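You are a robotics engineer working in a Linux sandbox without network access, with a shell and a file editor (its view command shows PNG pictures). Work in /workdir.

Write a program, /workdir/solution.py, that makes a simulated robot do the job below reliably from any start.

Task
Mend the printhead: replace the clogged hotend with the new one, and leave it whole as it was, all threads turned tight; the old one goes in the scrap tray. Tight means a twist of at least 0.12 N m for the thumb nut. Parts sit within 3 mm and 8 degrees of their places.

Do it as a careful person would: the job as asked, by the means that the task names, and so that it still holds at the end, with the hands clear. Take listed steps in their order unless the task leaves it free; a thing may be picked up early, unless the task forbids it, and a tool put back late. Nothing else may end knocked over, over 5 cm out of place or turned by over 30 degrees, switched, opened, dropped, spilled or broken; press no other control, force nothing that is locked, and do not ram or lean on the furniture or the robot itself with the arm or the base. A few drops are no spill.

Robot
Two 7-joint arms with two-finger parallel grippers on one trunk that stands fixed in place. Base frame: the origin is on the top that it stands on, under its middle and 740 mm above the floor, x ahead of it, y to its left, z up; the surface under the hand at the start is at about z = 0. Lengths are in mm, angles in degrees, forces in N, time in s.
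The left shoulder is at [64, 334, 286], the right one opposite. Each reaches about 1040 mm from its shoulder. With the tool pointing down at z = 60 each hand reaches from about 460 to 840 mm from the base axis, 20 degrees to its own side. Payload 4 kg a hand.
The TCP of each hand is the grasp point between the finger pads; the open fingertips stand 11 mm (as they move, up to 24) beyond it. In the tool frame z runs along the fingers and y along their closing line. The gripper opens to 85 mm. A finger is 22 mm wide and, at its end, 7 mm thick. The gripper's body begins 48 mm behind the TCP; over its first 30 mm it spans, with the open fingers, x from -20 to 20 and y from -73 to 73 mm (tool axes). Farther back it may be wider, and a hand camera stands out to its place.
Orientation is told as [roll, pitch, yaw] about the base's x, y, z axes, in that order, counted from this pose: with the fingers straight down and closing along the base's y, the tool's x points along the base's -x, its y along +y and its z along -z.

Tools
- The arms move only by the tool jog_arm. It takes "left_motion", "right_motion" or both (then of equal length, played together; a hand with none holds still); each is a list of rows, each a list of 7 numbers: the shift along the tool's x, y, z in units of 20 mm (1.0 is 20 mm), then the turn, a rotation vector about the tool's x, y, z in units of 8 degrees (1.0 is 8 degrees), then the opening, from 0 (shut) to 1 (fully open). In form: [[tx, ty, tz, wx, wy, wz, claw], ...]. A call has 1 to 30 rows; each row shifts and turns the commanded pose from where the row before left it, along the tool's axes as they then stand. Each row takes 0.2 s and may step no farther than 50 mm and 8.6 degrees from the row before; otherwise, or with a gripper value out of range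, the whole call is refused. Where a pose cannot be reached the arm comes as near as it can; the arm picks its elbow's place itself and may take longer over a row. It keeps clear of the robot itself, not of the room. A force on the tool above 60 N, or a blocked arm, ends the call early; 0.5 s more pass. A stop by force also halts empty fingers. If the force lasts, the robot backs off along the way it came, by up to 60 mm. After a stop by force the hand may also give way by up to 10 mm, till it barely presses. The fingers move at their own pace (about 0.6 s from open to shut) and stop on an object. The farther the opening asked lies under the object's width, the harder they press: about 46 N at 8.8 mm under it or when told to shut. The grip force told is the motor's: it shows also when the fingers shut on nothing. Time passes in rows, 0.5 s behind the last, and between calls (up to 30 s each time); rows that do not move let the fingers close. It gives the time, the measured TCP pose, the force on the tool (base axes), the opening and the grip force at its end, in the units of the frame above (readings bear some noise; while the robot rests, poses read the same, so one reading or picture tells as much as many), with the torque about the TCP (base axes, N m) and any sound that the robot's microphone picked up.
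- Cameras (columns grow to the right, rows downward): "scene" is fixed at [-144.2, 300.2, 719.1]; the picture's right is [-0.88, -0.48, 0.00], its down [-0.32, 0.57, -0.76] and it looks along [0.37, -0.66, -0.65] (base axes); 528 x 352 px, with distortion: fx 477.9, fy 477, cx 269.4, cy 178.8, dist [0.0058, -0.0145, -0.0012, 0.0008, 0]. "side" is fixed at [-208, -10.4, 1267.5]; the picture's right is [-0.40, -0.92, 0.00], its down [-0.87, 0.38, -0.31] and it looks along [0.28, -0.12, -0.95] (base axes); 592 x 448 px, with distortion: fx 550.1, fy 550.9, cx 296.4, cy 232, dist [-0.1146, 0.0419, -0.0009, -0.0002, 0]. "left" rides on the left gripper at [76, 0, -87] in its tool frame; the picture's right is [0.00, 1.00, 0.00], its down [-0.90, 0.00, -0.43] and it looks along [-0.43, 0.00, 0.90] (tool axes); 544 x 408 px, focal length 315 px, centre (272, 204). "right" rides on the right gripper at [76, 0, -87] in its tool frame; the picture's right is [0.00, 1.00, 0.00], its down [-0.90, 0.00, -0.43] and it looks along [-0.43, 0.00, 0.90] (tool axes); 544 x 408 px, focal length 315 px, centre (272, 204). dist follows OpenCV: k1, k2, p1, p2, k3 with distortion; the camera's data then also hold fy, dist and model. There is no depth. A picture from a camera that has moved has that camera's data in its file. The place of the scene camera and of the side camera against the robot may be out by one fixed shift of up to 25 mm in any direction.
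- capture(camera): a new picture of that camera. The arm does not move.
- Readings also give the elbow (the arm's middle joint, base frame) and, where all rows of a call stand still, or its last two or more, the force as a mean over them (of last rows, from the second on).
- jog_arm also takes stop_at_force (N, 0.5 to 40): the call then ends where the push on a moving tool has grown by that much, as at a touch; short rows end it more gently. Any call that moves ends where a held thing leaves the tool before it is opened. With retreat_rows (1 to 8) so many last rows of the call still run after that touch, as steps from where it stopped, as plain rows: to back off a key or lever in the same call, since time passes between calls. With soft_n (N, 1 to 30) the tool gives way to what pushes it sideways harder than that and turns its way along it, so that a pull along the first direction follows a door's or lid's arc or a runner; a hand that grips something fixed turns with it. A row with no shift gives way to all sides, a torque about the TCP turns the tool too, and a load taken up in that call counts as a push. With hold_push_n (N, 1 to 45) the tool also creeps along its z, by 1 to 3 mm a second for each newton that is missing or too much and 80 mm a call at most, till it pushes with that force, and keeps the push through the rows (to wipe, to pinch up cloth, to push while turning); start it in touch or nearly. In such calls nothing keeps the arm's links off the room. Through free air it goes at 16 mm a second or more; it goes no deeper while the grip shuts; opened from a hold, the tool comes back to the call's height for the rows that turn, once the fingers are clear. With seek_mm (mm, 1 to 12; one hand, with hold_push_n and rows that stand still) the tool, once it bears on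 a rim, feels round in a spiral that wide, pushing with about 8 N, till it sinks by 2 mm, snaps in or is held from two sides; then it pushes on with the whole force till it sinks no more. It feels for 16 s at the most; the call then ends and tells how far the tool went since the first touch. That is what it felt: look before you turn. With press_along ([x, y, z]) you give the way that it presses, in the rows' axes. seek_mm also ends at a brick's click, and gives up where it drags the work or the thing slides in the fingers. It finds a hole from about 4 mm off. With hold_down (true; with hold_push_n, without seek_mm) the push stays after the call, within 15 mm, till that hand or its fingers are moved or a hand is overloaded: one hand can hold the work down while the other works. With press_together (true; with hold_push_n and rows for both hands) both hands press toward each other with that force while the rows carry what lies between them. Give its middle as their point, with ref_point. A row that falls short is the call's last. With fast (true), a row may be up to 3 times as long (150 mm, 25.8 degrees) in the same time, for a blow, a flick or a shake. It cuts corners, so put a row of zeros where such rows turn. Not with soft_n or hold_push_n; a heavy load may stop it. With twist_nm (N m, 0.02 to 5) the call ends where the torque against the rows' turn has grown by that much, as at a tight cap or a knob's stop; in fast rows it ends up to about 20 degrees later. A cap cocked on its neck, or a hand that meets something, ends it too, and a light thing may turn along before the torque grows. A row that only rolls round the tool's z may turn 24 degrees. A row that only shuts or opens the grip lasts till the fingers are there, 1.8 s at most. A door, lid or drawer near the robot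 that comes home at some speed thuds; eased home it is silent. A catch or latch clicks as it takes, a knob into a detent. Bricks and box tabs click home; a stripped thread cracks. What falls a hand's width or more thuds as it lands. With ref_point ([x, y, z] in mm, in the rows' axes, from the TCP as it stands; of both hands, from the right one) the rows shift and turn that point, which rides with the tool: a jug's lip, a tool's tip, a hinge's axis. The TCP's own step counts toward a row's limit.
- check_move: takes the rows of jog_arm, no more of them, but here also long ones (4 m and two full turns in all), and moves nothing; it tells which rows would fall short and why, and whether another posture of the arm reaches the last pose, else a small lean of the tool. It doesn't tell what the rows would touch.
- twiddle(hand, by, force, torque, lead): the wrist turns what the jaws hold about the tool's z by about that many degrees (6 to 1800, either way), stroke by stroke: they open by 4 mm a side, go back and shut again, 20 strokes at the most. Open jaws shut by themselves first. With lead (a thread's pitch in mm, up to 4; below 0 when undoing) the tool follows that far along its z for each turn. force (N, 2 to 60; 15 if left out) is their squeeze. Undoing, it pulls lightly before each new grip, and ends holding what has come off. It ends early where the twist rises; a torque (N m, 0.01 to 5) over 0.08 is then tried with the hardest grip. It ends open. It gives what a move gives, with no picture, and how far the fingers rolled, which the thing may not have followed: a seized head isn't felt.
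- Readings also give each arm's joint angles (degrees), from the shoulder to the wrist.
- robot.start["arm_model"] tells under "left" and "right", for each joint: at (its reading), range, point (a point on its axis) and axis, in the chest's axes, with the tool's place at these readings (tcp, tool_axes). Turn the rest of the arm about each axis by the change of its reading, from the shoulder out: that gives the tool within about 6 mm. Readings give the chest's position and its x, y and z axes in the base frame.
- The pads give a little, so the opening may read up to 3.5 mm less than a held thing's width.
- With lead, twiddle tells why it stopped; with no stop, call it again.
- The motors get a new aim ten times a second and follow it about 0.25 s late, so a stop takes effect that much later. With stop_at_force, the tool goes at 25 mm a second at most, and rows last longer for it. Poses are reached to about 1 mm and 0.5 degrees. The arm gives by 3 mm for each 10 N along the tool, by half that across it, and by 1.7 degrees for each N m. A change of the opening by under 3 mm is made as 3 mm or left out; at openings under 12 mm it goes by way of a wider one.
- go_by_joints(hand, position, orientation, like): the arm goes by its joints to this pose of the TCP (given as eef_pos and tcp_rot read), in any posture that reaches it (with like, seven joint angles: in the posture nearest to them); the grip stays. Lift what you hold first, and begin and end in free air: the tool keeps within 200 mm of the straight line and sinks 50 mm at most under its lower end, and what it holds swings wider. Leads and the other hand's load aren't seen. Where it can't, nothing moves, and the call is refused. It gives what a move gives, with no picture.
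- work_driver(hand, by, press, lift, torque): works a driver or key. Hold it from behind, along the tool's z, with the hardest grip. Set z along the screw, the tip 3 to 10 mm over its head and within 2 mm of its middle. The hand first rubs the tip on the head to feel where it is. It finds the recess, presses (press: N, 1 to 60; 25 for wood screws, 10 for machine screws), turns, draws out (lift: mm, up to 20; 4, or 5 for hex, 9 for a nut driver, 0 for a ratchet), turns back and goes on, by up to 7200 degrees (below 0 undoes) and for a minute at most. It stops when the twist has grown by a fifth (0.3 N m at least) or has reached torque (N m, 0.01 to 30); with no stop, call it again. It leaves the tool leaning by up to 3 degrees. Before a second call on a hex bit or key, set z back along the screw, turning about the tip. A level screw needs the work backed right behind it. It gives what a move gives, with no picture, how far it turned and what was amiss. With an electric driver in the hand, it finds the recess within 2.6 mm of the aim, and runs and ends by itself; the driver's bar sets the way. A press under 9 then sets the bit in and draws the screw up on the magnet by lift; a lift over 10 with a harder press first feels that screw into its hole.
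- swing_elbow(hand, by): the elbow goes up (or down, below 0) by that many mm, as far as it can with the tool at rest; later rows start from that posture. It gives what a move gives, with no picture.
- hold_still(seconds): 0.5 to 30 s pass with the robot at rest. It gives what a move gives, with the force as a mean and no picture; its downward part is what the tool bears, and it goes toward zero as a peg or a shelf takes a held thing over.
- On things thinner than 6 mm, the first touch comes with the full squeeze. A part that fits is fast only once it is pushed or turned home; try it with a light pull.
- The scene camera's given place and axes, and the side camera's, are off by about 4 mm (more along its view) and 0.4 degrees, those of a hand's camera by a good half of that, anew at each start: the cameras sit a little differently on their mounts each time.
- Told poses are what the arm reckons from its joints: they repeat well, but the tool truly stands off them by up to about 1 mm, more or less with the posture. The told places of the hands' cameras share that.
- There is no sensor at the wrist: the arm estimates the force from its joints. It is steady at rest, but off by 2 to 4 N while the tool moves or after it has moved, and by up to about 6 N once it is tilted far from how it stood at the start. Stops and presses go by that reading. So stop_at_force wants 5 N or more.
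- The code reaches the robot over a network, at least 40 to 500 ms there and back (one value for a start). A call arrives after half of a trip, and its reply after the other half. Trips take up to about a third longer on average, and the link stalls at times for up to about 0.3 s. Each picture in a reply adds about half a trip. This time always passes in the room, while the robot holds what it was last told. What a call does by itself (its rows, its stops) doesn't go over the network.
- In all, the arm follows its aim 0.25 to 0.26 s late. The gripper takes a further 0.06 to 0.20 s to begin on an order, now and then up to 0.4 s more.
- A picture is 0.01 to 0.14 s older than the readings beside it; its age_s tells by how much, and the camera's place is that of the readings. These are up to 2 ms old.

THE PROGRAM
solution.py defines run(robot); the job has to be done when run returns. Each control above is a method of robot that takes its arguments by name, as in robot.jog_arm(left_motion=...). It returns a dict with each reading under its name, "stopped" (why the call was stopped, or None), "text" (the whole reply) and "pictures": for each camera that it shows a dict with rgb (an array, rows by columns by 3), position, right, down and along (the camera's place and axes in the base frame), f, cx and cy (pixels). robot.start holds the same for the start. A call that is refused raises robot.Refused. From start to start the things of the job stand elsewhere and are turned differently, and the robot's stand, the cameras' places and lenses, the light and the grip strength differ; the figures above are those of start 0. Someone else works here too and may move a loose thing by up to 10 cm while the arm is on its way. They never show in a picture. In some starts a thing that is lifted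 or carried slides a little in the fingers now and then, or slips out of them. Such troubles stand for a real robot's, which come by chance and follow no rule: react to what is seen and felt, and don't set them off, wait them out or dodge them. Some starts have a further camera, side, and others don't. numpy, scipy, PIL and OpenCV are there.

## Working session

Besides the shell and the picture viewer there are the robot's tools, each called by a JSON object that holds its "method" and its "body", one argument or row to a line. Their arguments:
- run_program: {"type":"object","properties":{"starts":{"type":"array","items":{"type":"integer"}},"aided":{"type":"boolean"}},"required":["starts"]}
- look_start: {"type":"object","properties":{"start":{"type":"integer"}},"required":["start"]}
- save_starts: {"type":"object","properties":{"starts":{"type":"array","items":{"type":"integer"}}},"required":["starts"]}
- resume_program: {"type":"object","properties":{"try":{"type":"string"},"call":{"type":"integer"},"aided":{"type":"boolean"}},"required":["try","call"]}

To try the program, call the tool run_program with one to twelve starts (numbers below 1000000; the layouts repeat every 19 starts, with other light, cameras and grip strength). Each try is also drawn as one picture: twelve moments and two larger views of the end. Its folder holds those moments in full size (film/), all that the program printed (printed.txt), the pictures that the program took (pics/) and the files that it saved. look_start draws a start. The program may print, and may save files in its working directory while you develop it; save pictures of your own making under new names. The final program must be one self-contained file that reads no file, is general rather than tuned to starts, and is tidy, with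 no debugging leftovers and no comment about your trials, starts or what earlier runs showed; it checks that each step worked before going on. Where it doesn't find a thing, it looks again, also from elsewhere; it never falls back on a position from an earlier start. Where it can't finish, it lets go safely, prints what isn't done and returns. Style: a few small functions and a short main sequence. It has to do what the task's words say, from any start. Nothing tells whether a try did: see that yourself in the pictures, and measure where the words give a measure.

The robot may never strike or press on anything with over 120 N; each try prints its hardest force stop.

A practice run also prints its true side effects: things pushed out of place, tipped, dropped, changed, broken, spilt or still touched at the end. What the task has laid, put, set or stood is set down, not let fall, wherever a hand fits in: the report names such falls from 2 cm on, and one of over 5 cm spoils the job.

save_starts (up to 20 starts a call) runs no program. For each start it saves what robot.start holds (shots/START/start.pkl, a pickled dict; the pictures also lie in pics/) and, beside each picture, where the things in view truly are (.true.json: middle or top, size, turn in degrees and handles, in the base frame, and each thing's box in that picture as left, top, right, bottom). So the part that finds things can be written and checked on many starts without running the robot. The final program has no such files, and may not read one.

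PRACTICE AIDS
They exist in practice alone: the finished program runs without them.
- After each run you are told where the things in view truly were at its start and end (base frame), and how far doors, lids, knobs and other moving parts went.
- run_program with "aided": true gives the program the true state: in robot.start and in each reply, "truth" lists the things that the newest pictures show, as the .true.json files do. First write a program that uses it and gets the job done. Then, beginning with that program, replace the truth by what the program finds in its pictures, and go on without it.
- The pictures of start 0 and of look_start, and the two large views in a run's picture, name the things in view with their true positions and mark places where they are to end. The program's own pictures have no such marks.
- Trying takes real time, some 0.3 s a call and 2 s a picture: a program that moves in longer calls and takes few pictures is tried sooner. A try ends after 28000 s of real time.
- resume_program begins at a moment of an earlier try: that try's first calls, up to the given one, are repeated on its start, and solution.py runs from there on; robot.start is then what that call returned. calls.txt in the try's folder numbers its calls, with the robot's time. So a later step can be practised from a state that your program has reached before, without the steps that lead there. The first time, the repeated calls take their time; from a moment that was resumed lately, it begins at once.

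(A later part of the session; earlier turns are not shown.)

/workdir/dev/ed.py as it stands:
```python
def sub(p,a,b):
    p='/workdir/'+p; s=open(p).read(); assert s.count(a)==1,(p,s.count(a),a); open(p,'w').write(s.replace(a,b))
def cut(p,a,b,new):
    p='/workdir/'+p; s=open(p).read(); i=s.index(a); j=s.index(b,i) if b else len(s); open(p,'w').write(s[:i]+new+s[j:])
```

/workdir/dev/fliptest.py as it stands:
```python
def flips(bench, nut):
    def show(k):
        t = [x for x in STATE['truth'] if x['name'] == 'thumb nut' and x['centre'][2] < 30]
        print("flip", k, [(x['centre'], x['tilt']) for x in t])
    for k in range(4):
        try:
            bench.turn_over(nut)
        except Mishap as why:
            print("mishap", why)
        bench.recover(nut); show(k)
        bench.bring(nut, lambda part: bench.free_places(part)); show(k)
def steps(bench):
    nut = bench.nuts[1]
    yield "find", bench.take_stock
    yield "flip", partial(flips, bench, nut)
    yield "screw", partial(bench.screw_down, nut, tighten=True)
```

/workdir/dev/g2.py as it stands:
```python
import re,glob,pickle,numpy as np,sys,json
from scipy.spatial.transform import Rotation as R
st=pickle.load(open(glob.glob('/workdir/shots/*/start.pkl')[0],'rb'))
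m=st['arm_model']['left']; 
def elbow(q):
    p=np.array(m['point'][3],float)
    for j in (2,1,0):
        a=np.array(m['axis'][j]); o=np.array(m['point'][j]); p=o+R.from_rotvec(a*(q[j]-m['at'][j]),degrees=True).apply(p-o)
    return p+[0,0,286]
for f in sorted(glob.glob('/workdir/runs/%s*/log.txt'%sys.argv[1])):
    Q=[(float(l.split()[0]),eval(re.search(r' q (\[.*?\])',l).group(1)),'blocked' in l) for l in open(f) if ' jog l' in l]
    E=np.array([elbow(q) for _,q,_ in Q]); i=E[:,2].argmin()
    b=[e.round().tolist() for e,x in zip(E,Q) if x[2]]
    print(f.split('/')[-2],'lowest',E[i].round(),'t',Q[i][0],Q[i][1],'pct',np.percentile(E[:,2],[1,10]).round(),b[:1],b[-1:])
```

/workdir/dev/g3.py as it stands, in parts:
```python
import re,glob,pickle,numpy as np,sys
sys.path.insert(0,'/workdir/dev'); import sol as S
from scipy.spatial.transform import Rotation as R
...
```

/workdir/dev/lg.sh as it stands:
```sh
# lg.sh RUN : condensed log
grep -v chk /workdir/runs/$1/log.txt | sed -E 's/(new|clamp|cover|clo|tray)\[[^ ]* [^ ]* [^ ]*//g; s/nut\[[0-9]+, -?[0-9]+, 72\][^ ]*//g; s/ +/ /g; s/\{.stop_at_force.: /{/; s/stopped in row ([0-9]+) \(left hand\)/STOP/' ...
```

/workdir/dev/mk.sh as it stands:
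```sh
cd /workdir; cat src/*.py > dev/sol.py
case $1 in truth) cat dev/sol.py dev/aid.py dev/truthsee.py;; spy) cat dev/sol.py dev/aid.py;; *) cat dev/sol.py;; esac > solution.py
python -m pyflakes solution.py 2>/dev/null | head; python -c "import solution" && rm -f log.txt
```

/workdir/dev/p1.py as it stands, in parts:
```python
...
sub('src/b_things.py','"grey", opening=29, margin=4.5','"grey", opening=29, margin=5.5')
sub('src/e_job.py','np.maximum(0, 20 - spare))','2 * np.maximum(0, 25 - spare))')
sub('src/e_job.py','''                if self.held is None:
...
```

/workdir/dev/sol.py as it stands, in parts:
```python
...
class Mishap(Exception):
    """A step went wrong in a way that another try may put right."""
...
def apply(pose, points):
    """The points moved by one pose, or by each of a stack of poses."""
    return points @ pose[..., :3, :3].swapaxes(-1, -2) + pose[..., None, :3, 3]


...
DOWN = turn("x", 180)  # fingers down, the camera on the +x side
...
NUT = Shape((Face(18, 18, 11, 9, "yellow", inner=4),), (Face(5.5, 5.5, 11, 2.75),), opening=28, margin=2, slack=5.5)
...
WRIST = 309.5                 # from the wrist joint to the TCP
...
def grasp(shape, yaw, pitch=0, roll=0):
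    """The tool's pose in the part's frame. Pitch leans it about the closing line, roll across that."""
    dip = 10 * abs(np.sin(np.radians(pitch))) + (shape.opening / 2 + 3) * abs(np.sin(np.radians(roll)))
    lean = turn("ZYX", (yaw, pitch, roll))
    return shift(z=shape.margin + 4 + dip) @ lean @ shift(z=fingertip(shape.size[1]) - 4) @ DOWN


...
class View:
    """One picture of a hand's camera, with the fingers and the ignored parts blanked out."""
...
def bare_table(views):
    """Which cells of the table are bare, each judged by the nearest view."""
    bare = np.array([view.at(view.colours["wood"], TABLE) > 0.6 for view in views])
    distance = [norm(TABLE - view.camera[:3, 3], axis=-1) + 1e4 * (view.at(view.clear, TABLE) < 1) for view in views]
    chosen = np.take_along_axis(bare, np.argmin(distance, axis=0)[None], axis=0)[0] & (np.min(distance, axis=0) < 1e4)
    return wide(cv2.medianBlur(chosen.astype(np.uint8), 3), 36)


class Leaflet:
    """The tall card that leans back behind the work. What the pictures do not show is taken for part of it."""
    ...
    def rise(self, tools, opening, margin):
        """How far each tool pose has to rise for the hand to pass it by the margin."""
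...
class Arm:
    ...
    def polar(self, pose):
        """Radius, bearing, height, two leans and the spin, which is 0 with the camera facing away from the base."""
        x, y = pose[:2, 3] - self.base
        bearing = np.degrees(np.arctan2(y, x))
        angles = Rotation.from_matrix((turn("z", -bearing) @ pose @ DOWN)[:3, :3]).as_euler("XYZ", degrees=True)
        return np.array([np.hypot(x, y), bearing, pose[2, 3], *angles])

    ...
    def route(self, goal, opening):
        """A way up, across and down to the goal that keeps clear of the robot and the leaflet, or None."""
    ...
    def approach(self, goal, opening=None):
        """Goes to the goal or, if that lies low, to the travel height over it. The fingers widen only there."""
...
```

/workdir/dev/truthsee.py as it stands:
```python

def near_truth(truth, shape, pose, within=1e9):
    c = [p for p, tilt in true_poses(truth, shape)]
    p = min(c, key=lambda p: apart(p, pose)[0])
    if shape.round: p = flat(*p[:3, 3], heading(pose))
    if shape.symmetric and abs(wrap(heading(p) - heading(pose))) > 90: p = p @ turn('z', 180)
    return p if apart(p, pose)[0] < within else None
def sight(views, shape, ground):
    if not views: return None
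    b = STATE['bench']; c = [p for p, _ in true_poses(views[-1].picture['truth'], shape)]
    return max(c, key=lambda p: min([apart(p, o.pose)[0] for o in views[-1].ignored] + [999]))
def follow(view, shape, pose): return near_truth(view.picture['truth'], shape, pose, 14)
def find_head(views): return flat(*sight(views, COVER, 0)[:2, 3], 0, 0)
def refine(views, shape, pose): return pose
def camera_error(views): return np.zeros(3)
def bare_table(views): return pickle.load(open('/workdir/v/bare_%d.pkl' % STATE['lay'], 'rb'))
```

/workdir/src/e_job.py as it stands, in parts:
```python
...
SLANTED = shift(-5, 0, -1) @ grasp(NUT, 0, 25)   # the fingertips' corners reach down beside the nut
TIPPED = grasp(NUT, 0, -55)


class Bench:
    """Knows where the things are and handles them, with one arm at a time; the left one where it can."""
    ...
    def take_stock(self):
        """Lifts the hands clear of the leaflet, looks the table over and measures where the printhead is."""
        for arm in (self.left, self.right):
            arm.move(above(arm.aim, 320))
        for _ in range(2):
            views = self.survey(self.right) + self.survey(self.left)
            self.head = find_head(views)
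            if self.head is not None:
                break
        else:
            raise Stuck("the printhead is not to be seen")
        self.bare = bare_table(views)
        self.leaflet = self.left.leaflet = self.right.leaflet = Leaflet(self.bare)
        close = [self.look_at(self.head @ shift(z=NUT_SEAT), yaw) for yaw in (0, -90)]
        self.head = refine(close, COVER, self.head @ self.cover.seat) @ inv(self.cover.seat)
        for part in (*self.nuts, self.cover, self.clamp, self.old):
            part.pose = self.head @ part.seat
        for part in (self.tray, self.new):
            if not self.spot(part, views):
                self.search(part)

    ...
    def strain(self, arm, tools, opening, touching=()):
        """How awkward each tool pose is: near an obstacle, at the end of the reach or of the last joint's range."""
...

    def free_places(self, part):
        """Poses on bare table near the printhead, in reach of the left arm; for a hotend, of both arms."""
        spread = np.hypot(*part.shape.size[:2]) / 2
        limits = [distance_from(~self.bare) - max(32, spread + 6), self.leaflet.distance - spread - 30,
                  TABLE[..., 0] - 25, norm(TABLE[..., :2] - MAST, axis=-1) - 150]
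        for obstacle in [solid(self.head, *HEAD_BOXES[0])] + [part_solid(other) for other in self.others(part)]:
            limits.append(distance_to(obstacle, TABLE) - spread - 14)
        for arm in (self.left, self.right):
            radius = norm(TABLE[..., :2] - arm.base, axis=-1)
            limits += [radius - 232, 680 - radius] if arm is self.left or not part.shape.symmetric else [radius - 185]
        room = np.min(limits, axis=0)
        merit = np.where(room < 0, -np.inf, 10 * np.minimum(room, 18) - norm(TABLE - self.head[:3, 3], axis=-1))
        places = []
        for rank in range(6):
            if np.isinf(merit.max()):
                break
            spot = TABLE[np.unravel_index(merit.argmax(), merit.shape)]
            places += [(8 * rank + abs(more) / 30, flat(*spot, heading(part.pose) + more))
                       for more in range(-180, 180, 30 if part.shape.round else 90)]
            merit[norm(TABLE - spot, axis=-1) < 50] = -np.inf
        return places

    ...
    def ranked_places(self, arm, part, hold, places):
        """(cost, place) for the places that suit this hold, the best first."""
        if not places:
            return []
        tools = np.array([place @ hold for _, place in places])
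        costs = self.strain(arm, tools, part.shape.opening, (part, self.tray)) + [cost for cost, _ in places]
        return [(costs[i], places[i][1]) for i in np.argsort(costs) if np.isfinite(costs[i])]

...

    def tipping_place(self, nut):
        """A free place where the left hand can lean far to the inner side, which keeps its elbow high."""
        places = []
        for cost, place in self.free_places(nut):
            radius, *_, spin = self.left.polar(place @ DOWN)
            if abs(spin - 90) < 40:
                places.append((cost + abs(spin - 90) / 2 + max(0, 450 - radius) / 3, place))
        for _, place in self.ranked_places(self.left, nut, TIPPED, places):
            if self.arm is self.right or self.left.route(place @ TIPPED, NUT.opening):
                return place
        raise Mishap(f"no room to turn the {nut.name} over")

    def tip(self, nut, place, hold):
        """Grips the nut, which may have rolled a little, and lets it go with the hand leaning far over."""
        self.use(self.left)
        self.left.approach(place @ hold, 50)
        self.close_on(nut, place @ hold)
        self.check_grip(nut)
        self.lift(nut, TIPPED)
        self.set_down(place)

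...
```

View /workdir/v/a.png

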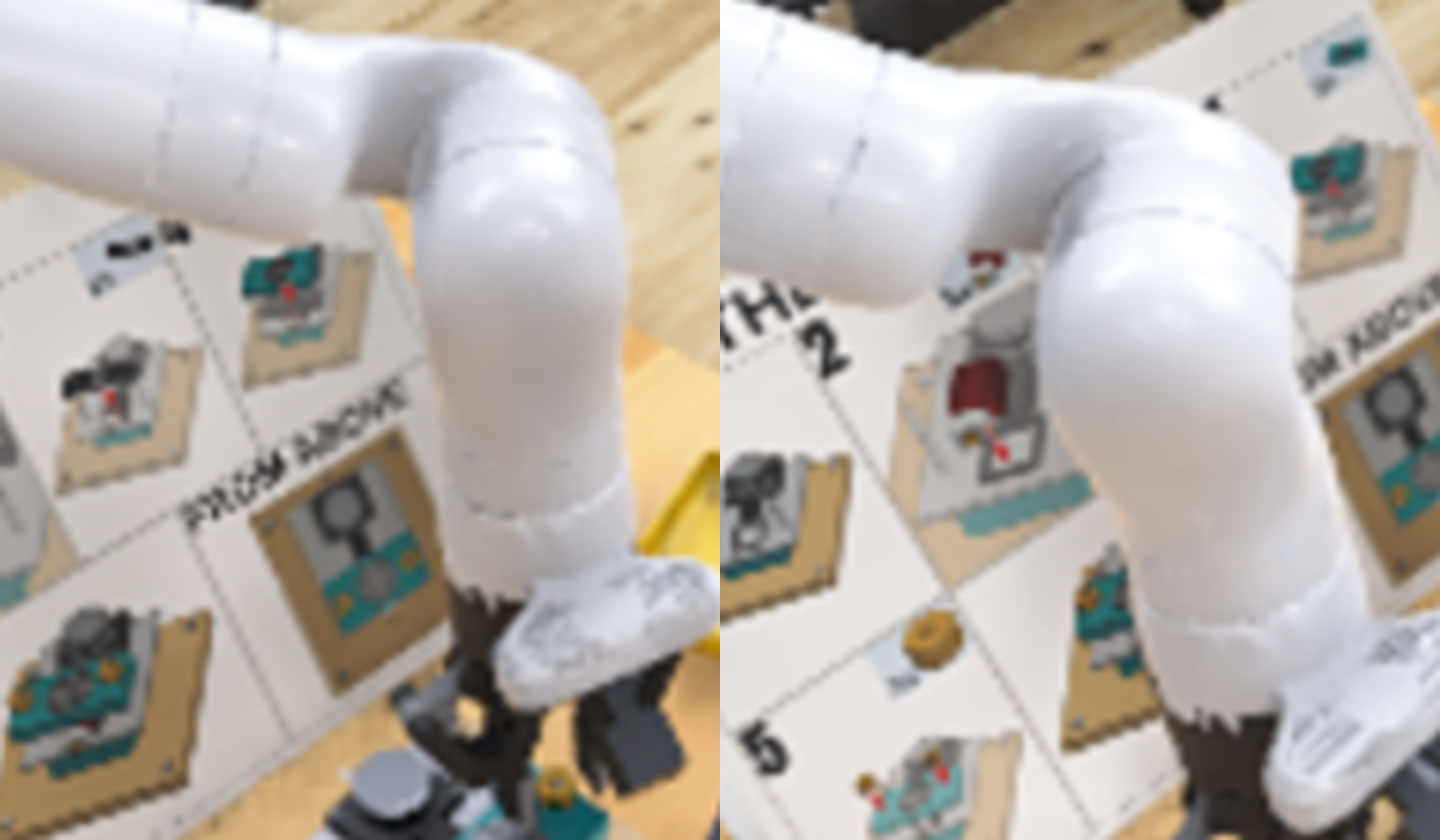

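```bash
cd /workdir && cat > /tmp/e.py <<'EOF'
import sys; sys.path.insert(0,'/workdir/dev')
from ed import *
sub('src/e_job.py', '    def free_places(self, part):', '    def free_places(self, part, spots=6):')
sub('src/e_job.py', '        for rank in range(6):', '        for rank in range(spots):')
cut('src/e_job.py', '    def tipping_place(', '    def tip(', '''    def tipping_place(self, nut):
        """A free place where the left hand can lean far to the inner side, which keeps its elbow high."""
        places = []
        for cost, place in self.free_places(nut, spots=20):
            radius, *_, spin = self.left.polar(place @ DOWN)
            if abs(spin - 90) < 50:
                slanted = self.strain(self.left, place @ SLANTED[None], ROLLING_ROOM, (nut,))[0]
                places.append((cost / 4 + 10 * slanted + abs(spin - 90) / 2 + max(0, 420 - radius) / 3, place))
        for _, place in self.ranked_places(self.left, nut, TIPPED, places)[:16]:
            if self.arm is self.right or self.left.route(place @ TIPPED, NUT.opening):
                return place
        raise Mishap(f"no room to turn the {nut.name} over")

''')
sub('src/e_job.py', 'self.left.approach(place @ hold, 50)', 'self.left.approach(place @ hold, ROLLING_ROOM)')
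sub('src/e_job.py', 'TIPPED = grasp(NUT, 0, -55)\n', 'TIPPED = grasp(NUT, 0, -55)\nROLLING_ROOM = 50   # the opening round a nut that may have rolled\n')
EOF
python /tmp/e.py; sh dev/mk.sh; cat > dev/h1.py <<'EOF'
import sys,glob,pickle,os; sys.path.insert(0,'/workdir/dev')
from sol import *
np.set_printoptions(precision=0,suppress=True)
st=pickle.load(open(glob.glob('/workdir/shots/*/start.pkl')[0],'rb'))
class R: start=st; Refused=Exception
def load(d):
    V=[pickle.load(open(f,'rb')) for f in sorted(glob.glob(d+'/v*.pkl'))]
    b=Bench(R()); views=[View(v['picture'],v['gap'],V[6]['error'] if v['side']=='left' else np.zeros(3)) for v in V[:5]]
    b.bare=bare_table(views); b.leaflet=b.left.leaflet=b.right.leaflet=Leaflet(b.bare)
    return b,V
if __name__=='__main__':
  seen=set()
  for d in sorted(glob.glob('/workdir/runs/01[2-6]_*'),reverse=True):
    k=int(d.split('start')[1])%19
    if k in seen or len(glob.glob(d+'/v*.pkl'))<30: continue
    seen.add(k); b,V=load(d)
    v=[v for v in V if v['head'] is not None and all(p is not None for p in v['poses'].values()) and v['poses']['left thumb nut'][2,3]<1 and v['poses']['right thumb nut'][2,3]<1][-1]
    b.head=v['head']
    for p in b.parts: p.pose=v['poses'][p.name]
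    nut=b.nuts[0]
    try: place=b.tipping_place(nut)
    except Mishap: print(k,'none'); continue
    q=b.left.polar(place@DOWN)
    print(k,b.head[:2,3],'place',place[:2,3],'r %.0f spin %.0f'%(q[0],q[5]),'strain',b.strain(b.left,place@np.array([SLANTED,TIPPED]),50,(nut,)),'rise',b.leaflet.rise(place@SLANTED[None],50,0),'wrist',apply(place@TIPPED,np.array([[0,0,-WRIST]]))[0])
EOF
python dev/h1.py
```

```text
4 [ 171. -301.] place [  92. -128.] r 459 spin 87 strain [0. 0.] rise [0.] wrist [-178. -130.  203.]
17 [ 170. -299.] place [ 108. -108.] r 441 spin 84 strain [0. 0.] rise [0.] wrist [-162. -109.  203.]
14 [ 171. -299.] place [  80. -128.] r 459 spin 88 strain [0. 0.] rise [0.] wrist [-190. -130.  203.]
11 [120. -50.] place [288. 184.] r 271 spin 92 strain [0. 4.] rise [0.] wrist [152. -49. 203.]
7 [ 171. -300.] place [ 116. -112.] r 446 spin 83 strain [0. 0.] rise [0.] wrist [-154. -113.  203.]
6 [ 171. -100.] place [376. 144.] r 367 spin 90 strain [0. 0.] rise [0.] wrist [240. -89. 203.]
5 [ 170. -100.] place [360.  80.] r 390 spin 100 strain [0. 3.] rise [0.] wrist [ 226. -154.  203.]
3 [ 170. -100.] place [288. 176.] r 275 spin 94 strain [0. 2.] rise [0.] wrist [152. -57. 203.]
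2 [ 169. -100.] place [316.  60.] r 372 spin 76 strain [0. 0.] rise [0.] wrist [ 82. -75. 203.]
1 [121. -50.] place [  28. -144.] r 475 spin 94 strain [0. 0.] rise [0.] wrist [-242. -144.  203.]
15 [120. -50.] place [  32. -144.] r 475 spin 93 strain [0. 0.] rise [0.] wrist [-238. -144.  203.]
0 [ 169. -101.] place [292.  72.] r 347 spin 78 strain [0. 0.] rise [0.] wrist [ 58. -63. 203.]
13 [ 170. -100.] place [ 216. -212.] r 564 spin 70 strain [ 0. 16.] rise [0.] wrist [ -53. -193.  203.]
12 [ 170. -300.] place [ 136. -112.] r 449 spin 80 strain [0. 0.] rise [0.] wrist [-134. -112.  203.]
9 [170. -50.] place [  68. -132.] r 462 spin 89 strain [0. 0.] rise [0.] wrist [-202. -132.  203.]
8 [ 170. -100.] place [264.  84.] r 320 spin 110 strain [0. 3.] rise [0.] wrist [ 129. -150.  203.]
```

```bash
cd /workdir && cat > /tmp/e.py <<'EOF'
import sys; sys.path.insert(0,'/workdir/dev')
from ed import *
sub('src/e_job.py', '''            radius, *_, spin = self.left.polar(place @ DOWN)
            if abs(spin - 90) < 50:
''', '''            askew = abs(self.left.polar(place @ DOWN)[5] - 90)
            if askew < 50:
''')
sub('src/e_job.py', 'cost / 4 + 10 * slanted + abs(spin - 90) / 2 + max(0, 420 - radius) / 3', 'cost / 4 + 10 * slanted + askew / 2')
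sub('dev/fliptest.py','range(4)','range(2)')
EOF
python /tmp/e.py; sh dev/mk.sh; python dev/h1.py; sh dev/mk.sh spy; cat dev/fliptest.py >> solution.py; python -c "import solution"; rm -f log.txt
```

```text
4 [ 171. -301.] place [  92. -128.] r 459 spin 87 strain [0. 0.] rise [0.] wrist [-178. -130.  203.]
17 [ 170. -299.] place [ 108. -108.] r 441 spin 84 strain [0. 0.] rise [0.] wrist [-162. -109.  203.]
14 [ 171. -299.] place [  80. -128.] r 459 spin 88 strain [0. 0.] rise [0.] wrist [-190. -130.  203.]
11 [120. -50.] place [288. 184.] r 271 spin 92 strain [0. 4.] rise [0.] wrist [152. -49. 203.]
7 [ 171. -300.] place [ 116. -112.] r 446 spin 83 strain [0. 0.] rise [0.] wrist [-154. -113.  203.]
6 [ 171. -100.] place [268. 188.] r 252 spin 94 strain [0. 0.] rise [0.] wrist [132. -45. 203.]
5 [ 170. -100.] place [360.  80.] r 390 spin 100 strain [0. 3.] rise [0.] wrist [ 226. -154.  203.]
3 [ 170. -100.] place [288. 176.] r 275 spin 94 strain [0. 2.] rise [0.] wrist [152. -57. 203.]
2 [ 169. -100.] place [316.  60.] r 372 spin 76 strain [0. 0.] rise [0.] wrist [ 82. -75. 203.]
1 [121. -50.] place [284. 172.] r 274 spin 95 strain [0. 0.] rise [0.] wrist [149. -62. 203.]
15 [120. -50.] place [  32. -144.] r 475 spin 93 strain [0. 0.] rise [0.] wrist [-238. -144.  203.]
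0 [ 169. -101.] place [292.  72.] r 347 spin 78 strain [0. 0.] rise [0.] wrist [ 58. -63. 203.]
13 [ 170. -100.] place [100.  96.] r 237 spin 76 strain [0. 0.] rise [0.] wrist [-169.  115.  203.]
12 [ 170. -300.] place [ 136. -112.] r 449 spin 80 strain [0. 0.] rise [0.] wrist [-134. -112.  203.]
9 [170. -50.] place [  68. -132.] r 462 spin 89 strain [0. 0.] rise [0.] wrist [-202. -132.  203.]
8 [ 170. -100.] place [260. 136.] r 279 spin 104 strain [0. 0.] rise [0.] wrist [125. -98. 203.]
```

{"method": "run_program", "body": {
  "starts": [91,69,51,60,63],
  "aided": true
}}

```text
start 91: the program ran to its end; ended at 691 s after 510 calls; force stops 0; side effects: none; picture: runs/020_start91/film.png
truly, at the start (base frame, mm): new hotend middle [-2.0, -231.0, 7.0], turned 163.0 degrees; fan cover middle [120.0, -50.0, 61.0], turned -90.0 degrees; thumb nut middle [120.0, -16.0, 72.0], turned -90.0 degrees; thumb nut middle [120.0, -84.0, 72.0], turned -90.0 degrees; scrap top [176.0, -289.0, 4.0], turned -79.0 degrees; leaflet middle [373.0, -25.0, 133.0], turned -98.0 degrees
truly, at the end (base frame, mm): new hotend middle [-2.0, -231.0, 7.0], turned 163.0 degrees; fan cover middle [120.0, -50.0, 61.0], turned -90.0 degrees; thumb nut middle [120.0, -16.0, 72.0], turned -90.0 degrees; thumb nut middle [120.0, -84.0, 72.0], turned 164.0 degrees; clogged hotend middle [108.0, -50.0, 43.0], turned -90.0 degrees; scrap top [176.0, -289.0, 4.0], turned -79.0 degrees; scrap tray middle [176.0, -289.0, 11.0], turned -79.0 degrees; leaflet middle [373.0, -25.0, 133.0], turned -98.0 degrees; parts rest middle [122.0, 154.0, 6.0], turned -54.0 degrees
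flip 0 [([37.0, -138.0, 9.0], 90)]
trying again: the right thumb nut lay on its side
flip 0 [([145.0, 72.0, 6.0], 180)]
flip 1 [([313.0, 373.0, 9.0], 90)]
trying again: the right thumb nut lay on its side
flip 1 [([142.0, 72.0, 6.0], 0)]

start 69: the program ran to its end; ended at 1202 s after 834 calls; force stops 0; side effects: none; picture: runs/020_start69/film.png
truly, at the start (base frame, mm): new hotend middle [141.0, -564.0, 7.0], turned 17.0 degrees; fan cover middle [170.0, -300.0, 61.0], turned -90.0 degrees; thumb nut middle [170.0, -266.0, 72.0], turned -90.0 degrees; thumb nut middle [170.0, -334.0, 72.0], turned -90.0 degrees; clogged hotend middle [158.0, -300.0, 43.0], turned -90.0 degrees; scrap top [266.0, -465.0, 4.0], turned -47.0 degrees; tape measure middle [520.0, 0.0, 33.0], turned 82.0 degrees; leaflet middle [485.0, -326.0, 133.0], turned -88.0 degrees; scrap tray middle [266.0, -465.0, 11.0], turned -47.0 degrees; parts rest middle [183.0, -183.0, 6.0], turned -80.0 degrees
truly, at the end (base frame, mm): new hotend middle [141.0, -564.0, 7.0], turned 17.0 degrees; hotend clamp middle [170.0, -299.0, 52.0], turned -90.0 degrees; fan cover middle [169.0, -299.0, 61.0], turned -90.0 degrees; thumb nut middle [170.0, -266.0, 72.0], turned -90.0 degrees; thumb nut middle [170.0, -334.0, 72.0], turned 59.0 degrees; clogged hotend middle [158.0, -299.0, 43.0], turned -91.0 degrees; scrap top [266.0, -465.0, 4.0], turned -47.0 degrees; parts rest middle [183.0, -183.0, 6.0], turned -80.0 degrees; scrap tray middle [266.0, -465.0, 11.0], turned -47.0 degrees; leaflet middle [485.0, -326.0, 133.0], turned -88.0 degrees
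mishap the right thumb nut is not in the fingers
flip 0 [([133.0, -112.0, 6.0], 0)]
flip 0 [([322.0, -276.0, 6.0], 0)]
flip 1 [([135.0, -113.0, 9.0], 90)]
trying again: the right thumb nut lay on its side
flip 1 [([321.0, -276.0, 6.0], 180)]
trying again: the right thumb nut did not catch its thread

start 51: the program ran to its end; ended at 1043 s after 703 calls; force stops 0; side effects: none; picture: runs/020_start51/film.png
truly, at the start (base frame, mm): new hotend middle [163.0, -208.0, 7.0], turned 162.0 degrees; fan cover middle [170.0, -100.0, 61.0], turned -90.0 degrees; thumb nut middle [170.0, -66.0, 72.0], turned -90.0 degrees; thumb nut middle [170.0, -134.0, 72.0], turned -90.0 degrees; clogged hotend middle [158.0, -100.0, 43.0], turned -90.0 degrees; scrap top [286.0, -298.0, 4.0], turned -98.0 degrees; leaflet middle [485.0, -207.0, 133.0], turned -97.0 degrees; tape measure middle [520.0, 200.0, 33.0], turned 82.0 degrees; scrap tray middle [286.0, -298.0, 11.0], turned -98.0 degrees; parts rest middle [251.0, 139.0, 6.0], turned -122.0 degrees
truly, at the end (base frame, mm): new hotend middle [163.0, -208.0, 7.0], turned 162.0 degrees; fan cover middle [170.0, -99.0, 61.0], turned -91.0 degrees; thumb nut middle [170.0, -66.0, 72.0], turned -90.0 degrees; thumb nut middle [170.0, -134.0, 72.0], turned -45.0 degrees; clogged hotend middle [158.0, -99.0, 43.0], turned -91.0 degrees; scrap top [286.0, -298.0, 4.0], turned -98.0 degrees; scrap tray middle [286.0, -298.0, 11.0], turned -98.0 degrees; parts rest middle [251.0, 139.0, 6.0], turned -122.0 degrees; leaflet middle [485.0, -207.0, 133.0], turned -97.0 degrees
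flip 0 [([377.0, 152.0, 9.0], 90)]
trying again: the right thumb nut lay on its side
flip 0 [([172.0, 20.0, 6.0], 0)]
flip 1 [([220.0, -206.0, 9.0], 90)]
trying again: the right thumb nut lay on its side
trying again: the right thumb nut is not in the fingers
flip 1 [([171.0, 20.0, 6.0], 180)]
trying again: the right thumb nut did not catch its thread

start 60: the program ran to its end; ended at 734 s after 517 calls; force stops 0; side effects: none; picture: runs/020_start60/film.png
truly, at the start (base frame, mm): new hotend middle [39.0, -120.0, 7.0], turned 112.0 degrees; fan cover middle [170.0, -100.0, 61.0], turned -90.0 degrees; thumb nut middle [170.0, -66.0, 72.0], turned -90.0 degrees; thumb nut middle [170.0, -134.0, 72.0], turned -90.0 degrees; clogged hotend middle [158.0, -100.0, 43.0], turned -90.0 degrees; scrap top [178.0, -251.0, 4.0], turned -174.0 degrees; leaflet middle [397.0, -92.0, 133.0], turned -92.0 degrees; tape measure middle [520.0, 200.0, 33.0], turned 82.0 degrees; scrap tray middle [178.0, -251.0, 11.0], turned -174.0 degrees
truly, at the end (base frame, mm): new hotend middle [39.0, -120.0, 7.0], turned 112.0 degrees; fan cover middle [170.0, -99.0, 61.0], turned -91.0 degrees; thumb nut middle [170.0, -66.0, 72.0], turned -90.0 degrees; thumb nut middle [170.0, -134.0, 72.0], turned 48.0 degrees; clogged hotend middle [158.0, -100.0, 43.0], turned -90.0 degrees; scrap top [178.0, -251.0, 4.0], turned -174.0 degrees; scrap tray middle [178.0, -251.0, 11.0], turned -174.0 degrees; parts rest middle [160.0, 29.0, 6.0], turned -74.0 degrees; leaflet middle [397.0, -92.0, 133.0], turned -92.0 degrees
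flip 0 [([286.0, 184.0, 9.0], 90)]
trying again: the right thumb nut lay on its side
flip 0 [([203.0, 121.0, 6.0], 180)]
flip 1 [([285.0, 181.0, 9.0], 90)]
trying again: the right thumb nut lay on its side
flip 1 [([204.0, 123.0, 6.0], 0)]

start 63: the program ran to its end; ended at 740 s after 462 calls; force stops 0; side effects: none; picture: runs/020_start63/film.png
truly, at the start (base frame, mm): new hotend middle [105.0, -215.0, 7.0], turned -136.0 degrees; hotend clamp middle [170.0, -100.0, 52.0], turned -90.0 degrees; fan cover middle [170.0, -100.0, 61.0], turned -90.0 degrees; thumb nut middle [170.0, -66.0, 72.0], turned -90.0 degrees; thumb nut middle [170.0, -134.0, 72.0], turned -90.0 degrees; clogged hotend middle [158.0, -100.0, 43.0], turned -90.0 degrees; scrap top [219.0, -249.0, 4.0], turned -115.0 degrees; leaflet middle [450.0, -194.0, 133.0], turned -85.0 degrees
truly, at the end (base frame, mm): new hotend middle [105.0, -215.0, 7.0], turned -136.0 degrees; hotend clamp middle [170.0, -100.0, 52.0], turned -90.0 degrees; fan cover middle [170.0, -100.0, 61.0], turned -90.0 degrees; thumb nut middle [170.0, -66.0, 72.0], turned -90.0 degrees; thumb nut middle [170.0, -134.0, 72.0], turned 164.0 degrees; clogged hotend middle [158.0, -100.0, 43.0], turned -90.0 degrees; scrap top [219.0, -249.0, 4.0], turned -115.0 degrees; scrap tray middle [219.0, -249.0, 11.0], turned -115.0 degrees; parts rest middle [263.0, 103.0, 6.0], turned -107.0 degrees; leaflet middle [450.0, -194.0, 133.0], turned -85.0 degrees
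flip 0 [([273.0, 191.0, 9.0], 90)]
trying again: the right thumb nut lay on its side
flip 0 [([173.0, 20.0, 6.0], 180)]
flip 1 [([262.0, 184.0, 6.0], 0)]
flip 1 [([171.0, 18.0, 6.0], 0)]
```

```bash
cd /workdir && python dev/g2.py 020; for r in 91 51; do sh dev/lg.sh 020_start$r | awk '/> tip.*t25/{c++; n=0} c>=1{n++; if(n<34) print}' | grep -E "tip|pic|spot|set_down|g 2[78]" | cut -c1-150 | head -36; echo; done
```

```text
020_start51 lowest [ 33. -64. 433.] t 846.0 [95, 69, 46, 104, 2, 49, -123] pct [464. 489.] [] []
020_start60 lowest [365. 105. 470.] t 606.0 [38, 65, -78, 96, 66, 76, 73] pct [470. 489.] [] []
020_start63 lowest [362. 107. 476.] t 81.2 [38, 64, -77, 95, 65, 76, 74] pct [476. 483.] [] []
020_start69 lowest [229. -31. 421.] t 775.5 [66, 72, -48, 32, 37, 88, -75] pct [421. 427.] [] []
020_start91 lowest [-17. -64. 413.] t 231.6 [102, 73, -38, 79, 72, 100, -164] pct [413. 512.] [] []
 198.4 > tip right thumb nut (32.0 -144.0 0.0 y-0.2 t0) (3.5 0.0 27.4 y0.0 t25) 
 204.2 jog l 25 [35.1, -144.0, 124.8] [-0.1, -24.9, 179.9] g 28.5 0.0 F [-0.1, -1.8, 1.9] T -0.18 q [56, 42, -33, 94, -3, 51, -80] 
 218.9 > set_down (32.0 -144.0 0.0 y-0.2 t0) 
 232.6 jog l 1 [17.4, -144.1, 22.7] [0.1, 55.6, 179.6] g 27.5 0.0 F [-0.9, -0.2, 3.8] T -0.31 q [102, 73, -38, 79, 72, 100, -164] 
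 233.7 jog l 3 [17.2, -143.7, 125.6] [-0.3, 55.0, 179.6] g 27.5 0.0 F [-0.5, 0.9, -0.7] T -0.34 q [97, 65, -48, 80, 71, 109, -160] 
 234.7 jog l 1 [17.0, -144.0, 125.2] [-0.3, 55.2, 179.7] g 27.5 0.0 F [-0.7, 0.9, -0.9] T -0.34 q [98, 65, -47, 80, 71, 109, -160] 
 237.4 jog l 9 [43.1, -144.0, 190.7] [0.0, 0.1, -180.0] g 27.5 0.0 F [-0.9, 1.1, 1.1] T -0.13 q [54, 47, -70, 89, 46, 75, -130] 
 240.1 pic 10 nut[37, -138, 9]/92/90 
 244.7 pic 11 nut[37, -138, 9]/92/90 
 244.7 spot right thumb nut True (35.3 -138.0 0.0 y0.0 t0) 2 err [0.1 1.7 2. ] 0.0 head (120.1 -49.7 0.0 y-0.2 t0)
 244.7 > pick right thumb nut (0.0 0.0 26.1 y0.0 t0) (0.0 0.0 26.1 y0.0 t0) 
 380.1 > tip right thumb nut (308.0 368.0 0.0 y90.0 t0) (3.5 0.0 27.4 y0.0 t25) 
 384.9 jog l 19 [309.2, 372.0, 125.3] [-0.3, -24.8, -89.8] g 28.5 0.1 F [-1.6, 1.6, 0.9] T 0.05 q [-79, 37, -63, 128, 13, 43, -82] 
 399.6 > set_down (308.0 368.0 0.0 y90.0 t0) 
 411.1 jog l 1 [307.9, 353.2, 22.6] [-0.1, 55.1, -89.9] g 28.5 0.0 F [-2.9, 0.8, 3.2] T -0.42 q [63, 61, 28, 126, 23, 38, -153] 
 412.3 jog l 3 [307.4, 353.1, 125.5] [0.0, 55.0, -90.0] g 28.5 0.0 F [-1.6, 0.9, -0.6] T -0.37 q [67, 43, 34, 128, 26, 51, -147] 
 413.1 jog l 1 [307.5, 353.0, 125.1] [0.0, 55.2, -89.9] g 28.5 0.0 F [-1.3, 0.1, -0.1] T -0.32 q [67, 44, 34, 128, 26, 51, -147] 
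 417.3 jog l 15 [317.8, 369.1, 190.8] [-0.2, 0.4, -179.9] g 28.5 0.0 F [0.5, -0.5, 1.2] T -0.19 q [-4, 2, 4, 128, 0, 48, 8] 
 419.3 pic 19 nut[313, 373, 9]/-1/90
 423.9 pic 20 nut[313, 373, 9]/-1/90
 423.9 spot right thumb nut True (313.0 374.3 0.0 y0.0 t0) 2 err [-0. 1.3 2. ] 0.0 head (120.1 -49.7 0.0 y-0.2 t0)
 423.9 > pick right thumb nut (2.8 0.0 27.3 y0.0 t8) (2.8 0.0 27.3 y0.0 t8) 
 428.8 jog l 13 [316.2, 375.9, 125.0] [-0.1, -8.1, 179.9] g 28.5 0.0 F [-1.1, 0.1, 0.0] T -0.12 q [-3, 16, 7, 128, 0, 43, 10] 

 229.0 > tip right thumb nut (376.0 148.0 0.0 y59.9 t0) (3.5 0.0 27.4 y0.0 t25) 
 235.3 jog l 25 [376.7, 150.2, 124.4] [-0.1, -24.8, -119.8] g 28.3 0.0 F [-0.9, 0.5, 2.5] T 0.05 q [-14, 33, -34, 114, -8, 44, -69] 
 250.8 > set_down (376.0 148.0 0.0 y59.9 t0) 
 263.5 jog l 1 [368.5, 134.2, 22.3] [0.0, 55.3, -120.1] g 28.3 0.3 F [0.4, -0.9, 3.8] T 0.18 q [67, 59, 2, 103, 45, 64, -163] 
 264.8 jog l 3 [367.9, 135.0, 125.6] [-0.1, 55.0, -120.3] g 28.3 0.1 F [-2.1, -0.9, -0.1] T -0.07 q [66, 45, 0, 105, 43, 73, -155] 
 266.0 jog l 1 [368.0, 135.0, 124.6] [-0.1, 55.2, -120.3] g 28.3 0.1 F [-1.6, -1.4, -0.6] T 0.15 q [67, 46, 1, 105, 43, 73, -155] 
 269.9 jog l 12 [386.7, 148.7, 190.4] [0.1, 0.3, -179.9] g 28.3 0.0 F [-1.1, -0.1, 1.1] T -0.04 q [-4, 22, -44, 109, 19, 55, -48] 
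 272.1 pic 10 nut[377, 152, 9]/150/90 
 277.7 pic 11 nut[377, 152, 9]/150/90 
 277.7 spot right thumb nut True (377.2 150.7 0.0 y0.0 t0) 2 err [-0.8 1.1 2. ] 0.0 head (170.2 -100.7 0.0 y-0.1 t0)
 277.7 > pick right thumb nut (0.0 0.0 26.1 y0.0 t0) (0.0 0.0 26.1 y0.0 t0) 
 283.5 jog l 13 [377.2, 151.2, 124.5] [-0.3, -0.2, -180.0] g 28.3 0.0 F [-1.0, -0.1, 0.8] T 0.08 q [0, 28, -39, 116, 25, 44, -55] 
 433.9 > tip right thumb nut (216.0 -212.0 0.0 y0.0 t0) (3.5 0.0 27.4 y0.0 t25) 
 436.4 jog l 4 [219.4, -211.6, 125.8] [0.2, -25.0, 179.8] g 27.5 0.0 F [-2.8, 0.5, 2.2] T -0.1 q [47, 56, -34, 63, 4, 74, -71] 
 453.7 > set_down (216.0 -212.0 0.0 y0.0 t0) 
 466.7 jog l 1 [201.3, -212.0, 22.7] [-0.6, 55.1, 179.6] g 27.5 0.0 F [-2.8, -1.1, 5.7] T 0.22 q [101, 65, 0, 81, 60, 67, -144] 
 468.2 jog l 3 [200.6, -212.0, 125.7] [0.0, 55.0, 179.9] g 27.5 0.1 F [-1.4, -0.3, 0.6] T 0.0 q [100, 53, -2, 83, 59, 73, -136] 
 469.4 jog l 1 [200.6, -212.0, 125.2] [0.0, 55.0, 179.9] g 27.5 0.1 F [-1.4, -0.3, 0.6] T 0.0 q [100, 54, -2, 83, 59, 73, -136] 
 472.8 jog l 9 [227.8, -212.4, 191.2] [0.1, -0.1, -179.9] g 27.5 0.1 F [-2.1, 0.5, 1.3] T 0.05 q [59, 42, -25, 68, 17, 71, -84] 
 476.0 pic 19 nut[220, -206, 9]/-89/90 
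 481.6 pic 20 nut[220, -206, 9]/-89/90 
 481.6 spot right thumb nut True (218.5 -206.5 0.0 y0.0 t0) 2 err [ 0.5 -1.5 2. ] 0.0 head (170.2 -100.7 0.0 y-0.1 t0)
 812.4 > tip right thumb nut (376.0 148.0 0.0 y59.9 t0) (3.5 0.0 27.4 y0.0 t25) 
 818.8 jog l 25 [378.3, 150.3, 124.6] [-0.2, -25.0, -119.9] g 28.3 0.1 F [-0.5, 0.4, 0.5] T -0.05 q [18, 28, 11, 114, -36, 53, -41] 
 834.3 > set_down (376.0 148.0 0.0 y59.9 t0) 
 847.1 jog l 1 [368.0, 134.4, 22.2] [0.1, 55.3, -119.9] g 28.3 0.2 F [-0.4, -1.4, 6.1] T 0.01 q [95, 69, 46, 104, 2, 49, -123] 
 848.4 jog l 3 [367.9, 134.8, 125.0] [0.3, 55.0, -119.9] g 28.3 0.0 F [-1.5, 0.1, 0.7] T -0.14 q [99, 57, 52, 106, 8, 57, -119] 
 849.6 jog l 1 [368.0, 135.1, 124.7] [0.2, 55.3, -119.8] g 28.3 0.0 F [-1.7, 0.0, 1.4] T -0.15 q [99, 57, 52, 106, 8, 57, -119] 
 853.7 jog l 12 [386.0, 148.6, 190.5] [0.1, 0.0, 179.8] g 28.3 0.1 F [1.0, -0.4, -0.3] T 0.0 q [35, 16, 8, 110, -3, 53, -25] 
 855.9 pic 34 nut[370, 138, 6]/-44/0 
 861.5 pic 35 nut[370, 138, 6]/-44/0 
 861.5 spot right thumb nut True (371.6 137.5 0.0 y0.0 t0) 2 err [1.5 0.7 0. ] 0.0 head (170.2 -100.7 0.0 y-0.1 t0)
```

```bash
cd /workdir && sh dev/mk.sh spy && rm -rf /tmp/src_021 && cp -r src /tmp/src_021
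```

```text
(no output)
```

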